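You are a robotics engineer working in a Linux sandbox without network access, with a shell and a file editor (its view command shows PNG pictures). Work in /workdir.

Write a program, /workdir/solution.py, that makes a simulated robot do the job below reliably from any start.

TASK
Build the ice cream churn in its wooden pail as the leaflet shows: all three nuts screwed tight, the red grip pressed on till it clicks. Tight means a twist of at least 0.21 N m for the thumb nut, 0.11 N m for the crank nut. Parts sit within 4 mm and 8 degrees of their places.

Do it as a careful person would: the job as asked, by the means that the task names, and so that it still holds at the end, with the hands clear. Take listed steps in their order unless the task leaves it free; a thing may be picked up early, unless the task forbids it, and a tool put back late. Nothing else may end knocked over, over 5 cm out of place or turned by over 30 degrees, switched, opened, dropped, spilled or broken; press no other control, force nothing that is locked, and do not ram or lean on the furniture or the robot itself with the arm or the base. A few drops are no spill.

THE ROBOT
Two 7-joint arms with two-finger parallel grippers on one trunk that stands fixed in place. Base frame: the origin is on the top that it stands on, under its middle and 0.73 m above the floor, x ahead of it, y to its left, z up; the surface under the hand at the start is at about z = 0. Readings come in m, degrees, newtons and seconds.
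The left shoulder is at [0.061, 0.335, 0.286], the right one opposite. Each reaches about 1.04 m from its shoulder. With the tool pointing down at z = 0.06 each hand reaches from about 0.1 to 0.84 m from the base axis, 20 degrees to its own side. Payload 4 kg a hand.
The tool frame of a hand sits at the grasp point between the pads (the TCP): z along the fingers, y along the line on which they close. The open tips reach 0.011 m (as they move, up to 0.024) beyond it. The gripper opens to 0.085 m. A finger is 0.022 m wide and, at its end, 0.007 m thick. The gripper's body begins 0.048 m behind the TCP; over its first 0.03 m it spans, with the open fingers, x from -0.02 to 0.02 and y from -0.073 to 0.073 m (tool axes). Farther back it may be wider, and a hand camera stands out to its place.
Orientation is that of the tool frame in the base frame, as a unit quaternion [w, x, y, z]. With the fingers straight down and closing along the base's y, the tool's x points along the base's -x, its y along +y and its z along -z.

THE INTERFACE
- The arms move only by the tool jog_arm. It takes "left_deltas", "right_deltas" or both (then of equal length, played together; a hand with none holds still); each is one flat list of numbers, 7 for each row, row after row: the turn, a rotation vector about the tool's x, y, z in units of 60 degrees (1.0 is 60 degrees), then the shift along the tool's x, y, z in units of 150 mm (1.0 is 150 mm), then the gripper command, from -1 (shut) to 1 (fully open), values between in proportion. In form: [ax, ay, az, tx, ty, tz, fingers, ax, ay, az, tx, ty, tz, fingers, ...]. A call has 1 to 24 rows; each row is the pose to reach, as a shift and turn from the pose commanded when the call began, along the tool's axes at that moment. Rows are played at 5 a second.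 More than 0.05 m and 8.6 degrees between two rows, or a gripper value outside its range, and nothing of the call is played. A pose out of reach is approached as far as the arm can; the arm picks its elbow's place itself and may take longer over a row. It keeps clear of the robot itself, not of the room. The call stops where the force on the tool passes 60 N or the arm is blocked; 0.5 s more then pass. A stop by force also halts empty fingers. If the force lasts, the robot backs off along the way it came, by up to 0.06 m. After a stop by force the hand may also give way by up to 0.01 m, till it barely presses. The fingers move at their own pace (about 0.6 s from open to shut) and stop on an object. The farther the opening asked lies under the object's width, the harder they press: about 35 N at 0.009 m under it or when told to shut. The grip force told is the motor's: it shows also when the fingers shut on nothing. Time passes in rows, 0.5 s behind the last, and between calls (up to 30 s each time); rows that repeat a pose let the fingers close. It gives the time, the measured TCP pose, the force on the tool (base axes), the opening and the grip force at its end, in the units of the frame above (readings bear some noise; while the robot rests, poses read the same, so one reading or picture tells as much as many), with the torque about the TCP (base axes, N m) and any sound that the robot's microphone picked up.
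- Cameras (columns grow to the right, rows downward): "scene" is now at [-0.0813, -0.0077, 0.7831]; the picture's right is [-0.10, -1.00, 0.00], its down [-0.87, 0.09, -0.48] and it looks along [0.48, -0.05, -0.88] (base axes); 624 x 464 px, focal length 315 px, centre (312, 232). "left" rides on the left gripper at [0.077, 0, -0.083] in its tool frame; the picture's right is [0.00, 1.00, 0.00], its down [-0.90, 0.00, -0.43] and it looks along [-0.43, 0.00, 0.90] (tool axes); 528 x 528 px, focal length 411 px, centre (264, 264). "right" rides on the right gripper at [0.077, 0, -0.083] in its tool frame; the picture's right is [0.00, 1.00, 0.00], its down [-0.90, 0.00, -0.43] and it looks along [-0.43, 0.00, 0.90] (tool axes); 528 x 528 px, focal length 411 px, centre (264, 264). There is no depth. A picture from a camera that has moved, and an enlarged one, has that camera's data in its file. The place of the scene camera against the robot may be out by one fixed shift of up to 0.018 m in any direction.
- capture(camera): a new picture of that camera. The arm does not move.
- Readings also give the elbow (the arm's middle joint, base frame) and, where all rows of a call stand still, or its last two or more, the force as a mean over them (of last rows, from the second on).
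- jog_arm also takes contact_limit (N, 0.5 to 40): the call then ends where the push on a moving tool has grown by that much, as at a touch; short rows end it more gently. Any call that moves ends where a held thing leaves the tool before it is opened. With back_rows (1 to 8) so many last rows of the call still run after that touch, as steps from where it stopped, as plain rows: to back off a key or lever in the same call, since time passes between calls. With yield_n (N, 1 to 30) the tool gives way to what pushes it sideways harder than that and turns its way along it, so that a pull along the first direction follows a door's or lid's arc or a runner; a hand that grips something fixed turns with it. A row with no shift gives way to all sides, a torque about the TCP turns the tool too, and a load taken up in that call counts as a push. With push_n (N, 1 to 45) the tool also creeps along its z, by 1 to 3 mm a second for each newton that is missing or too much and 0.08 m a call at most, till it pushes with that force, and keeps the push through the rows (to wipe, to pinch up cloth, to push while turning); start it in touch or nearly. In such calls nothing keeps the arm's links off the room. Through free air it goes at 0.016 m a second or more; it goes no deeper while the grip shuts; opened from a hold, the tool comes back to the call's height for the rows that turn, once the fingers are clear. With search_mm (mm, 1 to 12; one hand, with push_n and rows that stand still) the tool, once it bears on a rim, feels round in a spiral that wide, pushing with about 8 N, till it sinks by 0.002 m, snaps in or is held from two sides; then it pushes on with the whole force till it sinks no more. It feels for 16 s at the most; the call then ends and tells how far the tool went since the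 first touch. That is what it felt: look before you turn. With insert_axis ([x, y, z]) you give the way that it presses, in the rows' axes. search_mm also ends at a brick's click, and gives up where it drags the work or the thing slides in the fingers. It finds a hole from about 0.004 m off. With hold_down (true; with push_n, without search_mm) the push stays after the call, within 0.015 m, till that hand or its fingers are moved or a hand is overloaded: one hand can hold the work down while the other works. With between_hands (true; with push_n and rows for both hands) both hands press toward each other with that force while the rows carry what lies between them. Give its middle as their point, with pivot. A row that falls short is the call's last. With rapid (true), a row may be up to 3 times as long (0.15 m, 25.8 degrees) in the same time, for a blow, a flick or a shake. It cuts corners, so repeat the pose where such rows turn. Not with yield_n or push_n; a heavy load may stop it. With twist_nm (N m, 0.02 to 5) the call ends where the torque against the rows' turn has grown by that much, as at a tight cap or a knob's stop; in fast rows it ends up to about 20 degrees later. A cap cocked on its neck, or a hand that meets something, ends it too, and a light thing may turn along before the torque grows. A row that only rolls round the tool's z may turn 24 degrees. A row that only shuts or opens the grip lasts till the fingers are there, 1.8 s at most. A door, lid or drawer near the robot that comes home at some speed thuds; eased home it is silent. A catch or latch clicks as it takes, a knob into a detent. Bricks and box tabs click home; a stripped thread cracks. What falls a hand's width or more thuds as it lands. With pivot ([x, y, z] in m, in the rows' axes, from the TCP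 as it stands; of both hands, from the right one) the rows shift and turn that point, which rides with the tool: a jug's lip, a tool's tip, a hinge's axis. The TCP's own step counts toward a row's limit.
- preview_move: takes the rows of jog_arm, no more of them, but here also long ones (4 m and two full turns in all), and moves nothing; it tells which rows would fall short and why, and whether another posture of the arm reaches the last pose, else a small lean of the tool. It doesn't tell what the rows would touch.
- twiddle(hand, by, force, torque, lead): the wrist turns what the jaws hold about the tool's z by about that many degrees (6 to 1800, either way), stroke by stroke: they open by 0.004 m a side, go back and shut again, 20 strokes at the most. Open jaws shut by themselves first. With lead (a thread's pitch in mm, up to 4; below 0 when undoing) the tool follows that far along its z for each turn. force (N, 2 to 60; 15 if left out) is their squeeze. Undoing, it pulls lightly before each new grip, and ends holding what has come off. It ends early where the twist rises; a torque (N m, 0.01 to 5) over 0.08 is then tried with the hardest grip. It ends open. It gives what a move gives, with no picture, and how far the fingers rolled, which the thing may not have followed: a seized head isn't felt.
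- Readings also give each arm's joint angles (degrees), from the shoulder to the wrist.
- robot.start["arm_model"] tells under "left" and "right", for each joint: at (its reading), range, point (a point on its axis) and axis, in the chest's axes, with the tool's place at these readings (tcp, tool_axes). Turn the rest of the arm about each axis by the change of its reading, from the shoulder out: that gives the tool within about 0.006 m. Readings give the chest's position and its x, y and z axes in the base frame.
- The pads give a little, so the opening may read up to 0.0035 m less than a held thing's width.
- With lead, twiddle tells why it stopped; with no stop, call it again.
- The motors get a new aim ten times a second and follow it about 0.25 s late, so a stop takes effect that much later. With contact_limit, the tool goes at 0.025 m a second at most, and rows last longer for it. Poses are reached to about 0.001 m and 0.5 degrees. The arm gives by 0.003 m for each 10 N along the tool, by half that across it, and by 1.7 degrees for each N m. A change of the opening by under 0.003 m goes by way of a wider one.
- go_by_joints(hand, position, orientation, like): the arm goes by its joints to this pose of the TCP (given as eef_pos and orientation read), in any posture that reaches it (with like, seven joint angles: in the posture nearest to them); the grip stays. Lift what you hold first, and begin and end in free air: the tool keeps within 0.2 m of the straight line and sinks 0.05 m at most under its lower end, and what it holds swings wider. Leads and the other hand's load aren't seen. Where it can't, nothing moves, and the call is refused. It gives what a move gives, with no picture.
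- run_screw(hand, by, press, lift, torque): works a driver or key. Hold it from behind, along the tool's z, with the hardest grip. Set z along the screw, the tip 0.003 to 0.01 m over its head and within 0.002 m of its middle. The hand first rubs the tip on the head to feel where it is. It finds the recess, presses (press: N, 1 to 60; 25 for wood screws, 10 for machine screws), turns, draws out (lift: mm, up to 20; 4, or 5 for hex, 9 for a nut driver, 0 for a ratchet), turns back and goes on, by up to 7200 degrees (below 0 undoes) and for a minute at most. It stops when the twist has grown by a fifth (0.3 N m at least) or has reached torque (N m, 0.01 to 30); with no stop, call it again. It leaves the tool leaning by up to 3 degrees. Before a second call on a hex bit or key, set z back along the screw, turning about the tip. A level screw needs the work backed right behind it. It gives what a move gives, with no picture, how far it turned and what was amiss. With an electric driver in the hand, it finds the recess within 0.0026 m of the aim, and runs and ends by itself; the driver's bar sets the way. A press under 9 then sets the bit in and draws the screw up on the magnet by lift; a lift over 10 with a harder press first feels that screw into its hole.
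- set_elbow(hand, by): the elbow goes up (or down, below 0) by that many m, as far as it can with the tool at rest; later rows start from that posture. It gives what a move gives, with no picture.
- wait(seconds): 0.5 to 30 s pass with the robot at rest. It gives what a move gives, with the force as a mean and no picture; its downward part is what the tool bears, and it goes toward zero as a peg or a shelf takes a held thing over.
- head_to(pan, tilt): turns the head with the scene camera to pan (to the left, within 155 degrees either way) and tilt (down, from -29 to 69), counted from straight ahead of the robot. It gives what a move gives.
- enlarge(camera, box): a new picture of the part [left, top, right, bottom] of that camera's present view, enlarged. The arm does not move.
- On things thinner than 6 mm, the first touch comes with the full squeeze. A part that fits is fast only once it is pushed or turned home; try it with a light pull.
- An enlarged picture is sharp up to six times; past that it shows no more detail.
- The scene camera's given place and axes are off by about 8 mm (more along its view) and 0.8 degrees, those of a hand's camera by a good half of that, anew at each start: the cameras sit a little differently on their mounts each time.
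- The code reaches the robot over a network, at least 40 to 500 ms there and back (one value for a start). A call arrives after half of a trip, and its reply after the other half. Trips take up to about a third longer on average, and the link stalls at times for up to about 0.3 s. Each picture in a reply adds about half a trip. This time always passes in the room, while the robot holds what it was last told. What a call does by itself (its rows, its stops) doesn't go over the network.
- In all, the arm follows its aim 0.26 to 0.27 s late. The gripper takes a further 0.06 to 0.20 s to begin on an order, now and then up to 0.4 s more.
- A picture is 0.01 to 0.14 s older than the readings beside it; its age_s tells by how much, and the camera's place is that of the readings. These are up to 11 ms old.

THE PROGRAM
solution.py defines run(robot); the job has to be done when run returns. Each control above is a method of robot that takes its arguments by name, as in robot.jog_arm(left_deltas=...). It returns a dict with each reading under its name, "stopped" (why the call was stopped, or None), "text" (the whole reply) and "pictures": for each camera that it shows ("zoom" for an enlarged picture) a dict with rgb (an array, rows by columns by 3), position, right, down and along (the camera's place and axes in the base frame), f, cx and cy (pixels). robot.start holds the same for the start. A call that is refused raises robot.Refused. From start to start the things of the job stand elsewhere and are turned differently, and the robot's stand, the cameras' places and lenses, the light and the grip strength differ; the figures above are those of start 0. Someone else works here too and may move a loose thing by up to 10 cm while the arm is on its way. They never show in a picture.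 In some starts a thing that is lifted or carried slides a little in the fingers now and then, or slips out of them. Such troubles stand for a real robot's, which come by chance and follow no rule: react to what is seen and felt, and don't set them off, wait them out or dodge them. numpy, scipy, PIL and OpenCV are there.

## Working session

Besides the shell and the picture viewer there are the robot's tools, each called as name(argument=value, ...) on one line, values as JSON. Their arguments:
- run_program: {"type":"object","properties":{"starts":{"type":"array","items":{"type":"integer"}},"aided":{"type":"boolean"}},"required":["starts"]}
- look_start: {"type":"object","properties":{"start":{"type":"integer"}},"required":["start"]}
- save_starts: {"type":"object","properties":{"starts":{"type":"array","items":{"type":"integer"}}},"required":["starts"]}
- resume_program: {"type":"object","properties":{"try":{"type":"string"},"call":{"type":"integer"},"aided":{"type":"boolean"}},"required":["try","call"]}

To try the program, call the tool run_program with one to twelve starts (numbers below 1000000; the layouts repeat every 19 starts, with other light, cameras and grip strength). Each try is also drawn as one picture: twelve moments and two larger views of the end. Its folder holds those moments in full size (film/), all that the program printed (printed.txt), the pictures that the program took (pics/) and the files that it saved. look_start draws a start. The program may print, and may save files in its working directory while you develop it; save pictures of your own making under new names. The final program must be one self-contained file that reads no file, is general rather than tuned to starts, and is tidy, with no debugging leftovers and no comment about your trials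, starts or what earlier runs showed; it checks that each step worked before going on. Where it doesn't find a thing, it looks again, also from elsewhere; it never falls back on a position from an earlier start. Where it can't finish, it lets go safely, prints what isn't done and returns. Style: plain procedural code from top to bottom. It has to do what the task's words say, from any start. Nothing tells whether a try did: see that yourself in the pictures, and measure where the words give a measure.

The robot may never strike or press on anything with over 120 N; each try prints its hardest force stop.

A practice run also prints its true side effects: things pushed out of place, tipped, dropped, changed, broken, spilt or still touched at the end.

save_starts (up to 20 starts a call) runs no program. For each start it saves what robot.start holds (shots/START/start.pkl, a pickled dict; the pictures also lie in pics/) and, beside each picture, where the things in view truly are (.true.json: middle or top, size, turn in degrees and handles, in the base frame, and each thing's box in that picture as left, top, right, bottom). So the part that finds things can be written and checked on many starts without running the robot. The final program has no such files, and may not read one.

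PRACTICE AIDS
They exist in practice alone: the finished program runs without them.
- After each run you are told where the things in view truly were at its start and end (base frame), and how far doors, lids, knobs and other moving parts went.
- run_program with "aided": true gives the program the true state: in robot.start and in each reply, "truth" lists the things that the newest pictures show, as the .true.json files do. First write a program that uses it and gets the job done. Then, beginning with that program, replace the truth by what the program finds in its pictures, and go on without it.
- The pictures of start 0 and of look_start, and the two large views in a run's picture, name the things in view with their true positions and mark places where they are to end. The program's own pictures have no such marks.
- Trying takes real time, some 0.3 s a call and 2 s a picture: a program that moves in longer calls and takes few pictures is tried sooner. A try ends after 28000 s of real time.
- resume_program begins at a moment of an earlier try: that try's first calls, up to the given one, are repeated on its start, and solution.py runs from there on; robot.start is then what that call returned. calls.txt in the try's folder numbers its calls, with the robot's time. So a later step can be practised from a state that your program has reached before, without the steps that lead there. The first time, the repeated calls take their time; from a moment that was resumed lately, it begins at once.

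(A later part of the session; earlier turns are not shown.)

View /workdir/runs/049_start171/film.png

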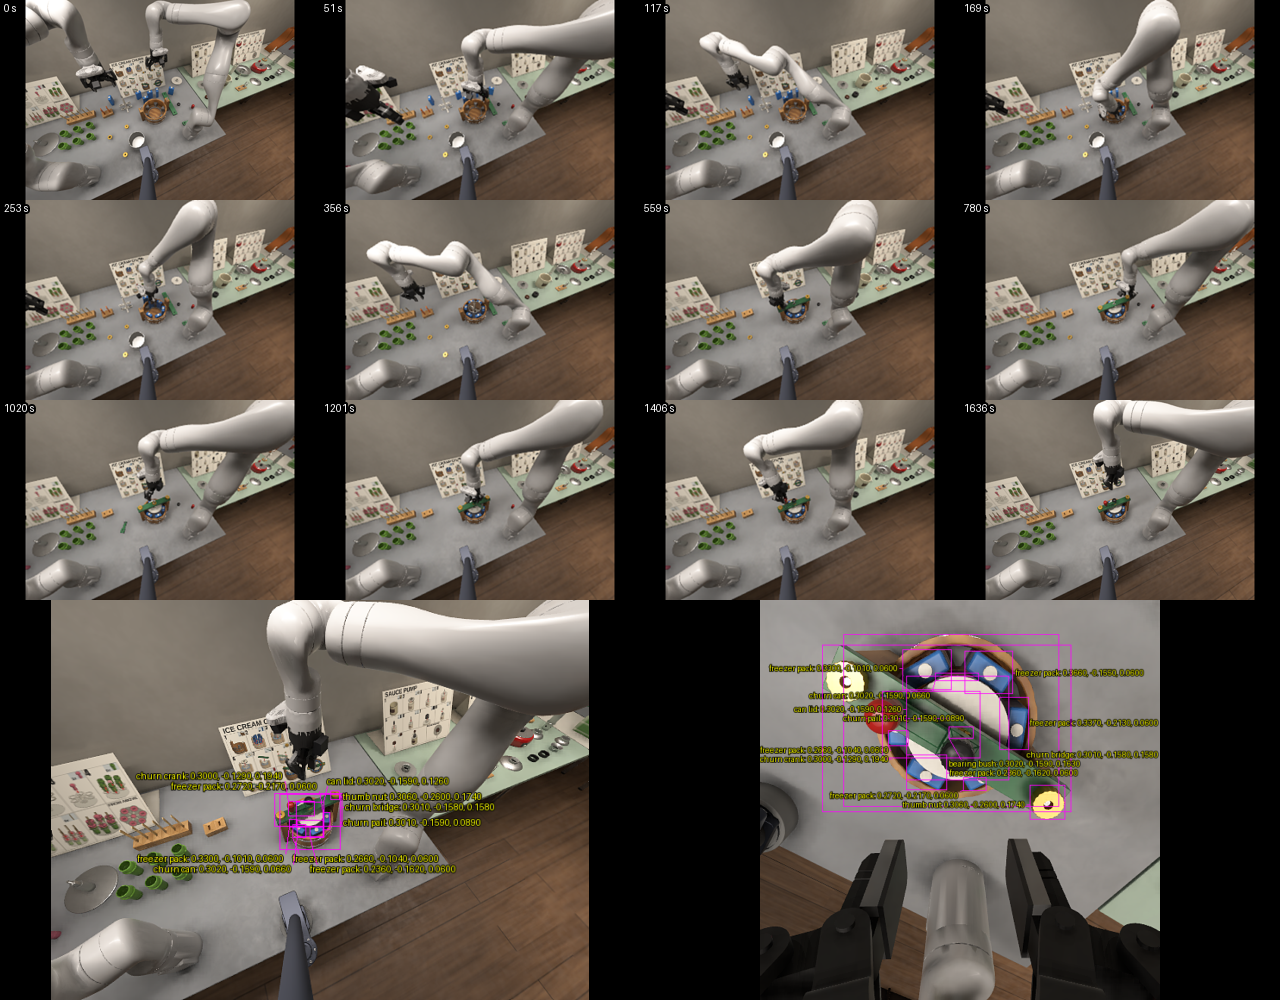

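View /workdir/runs/049_start181/film.png

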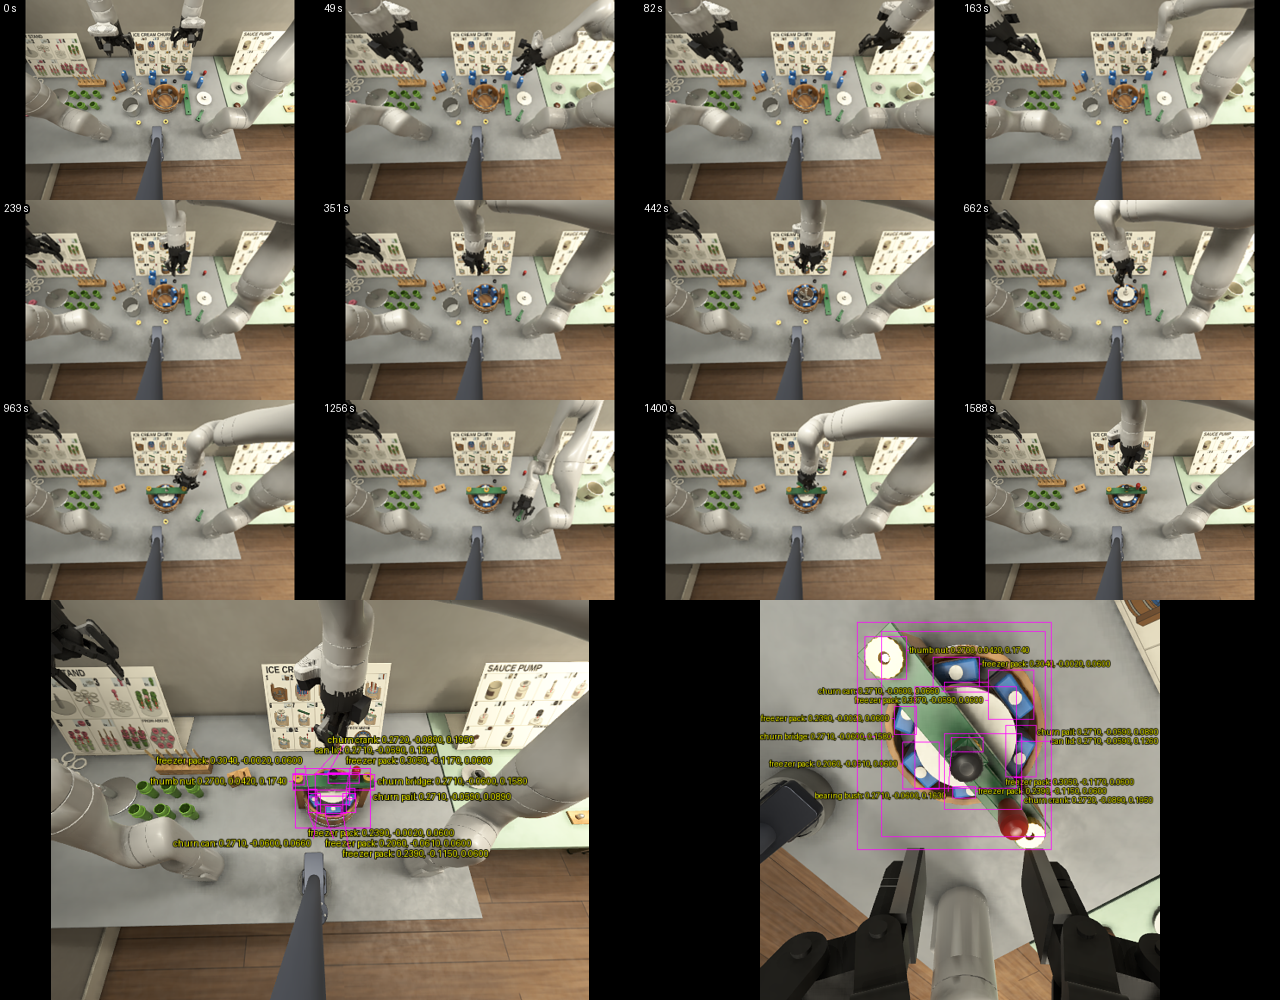

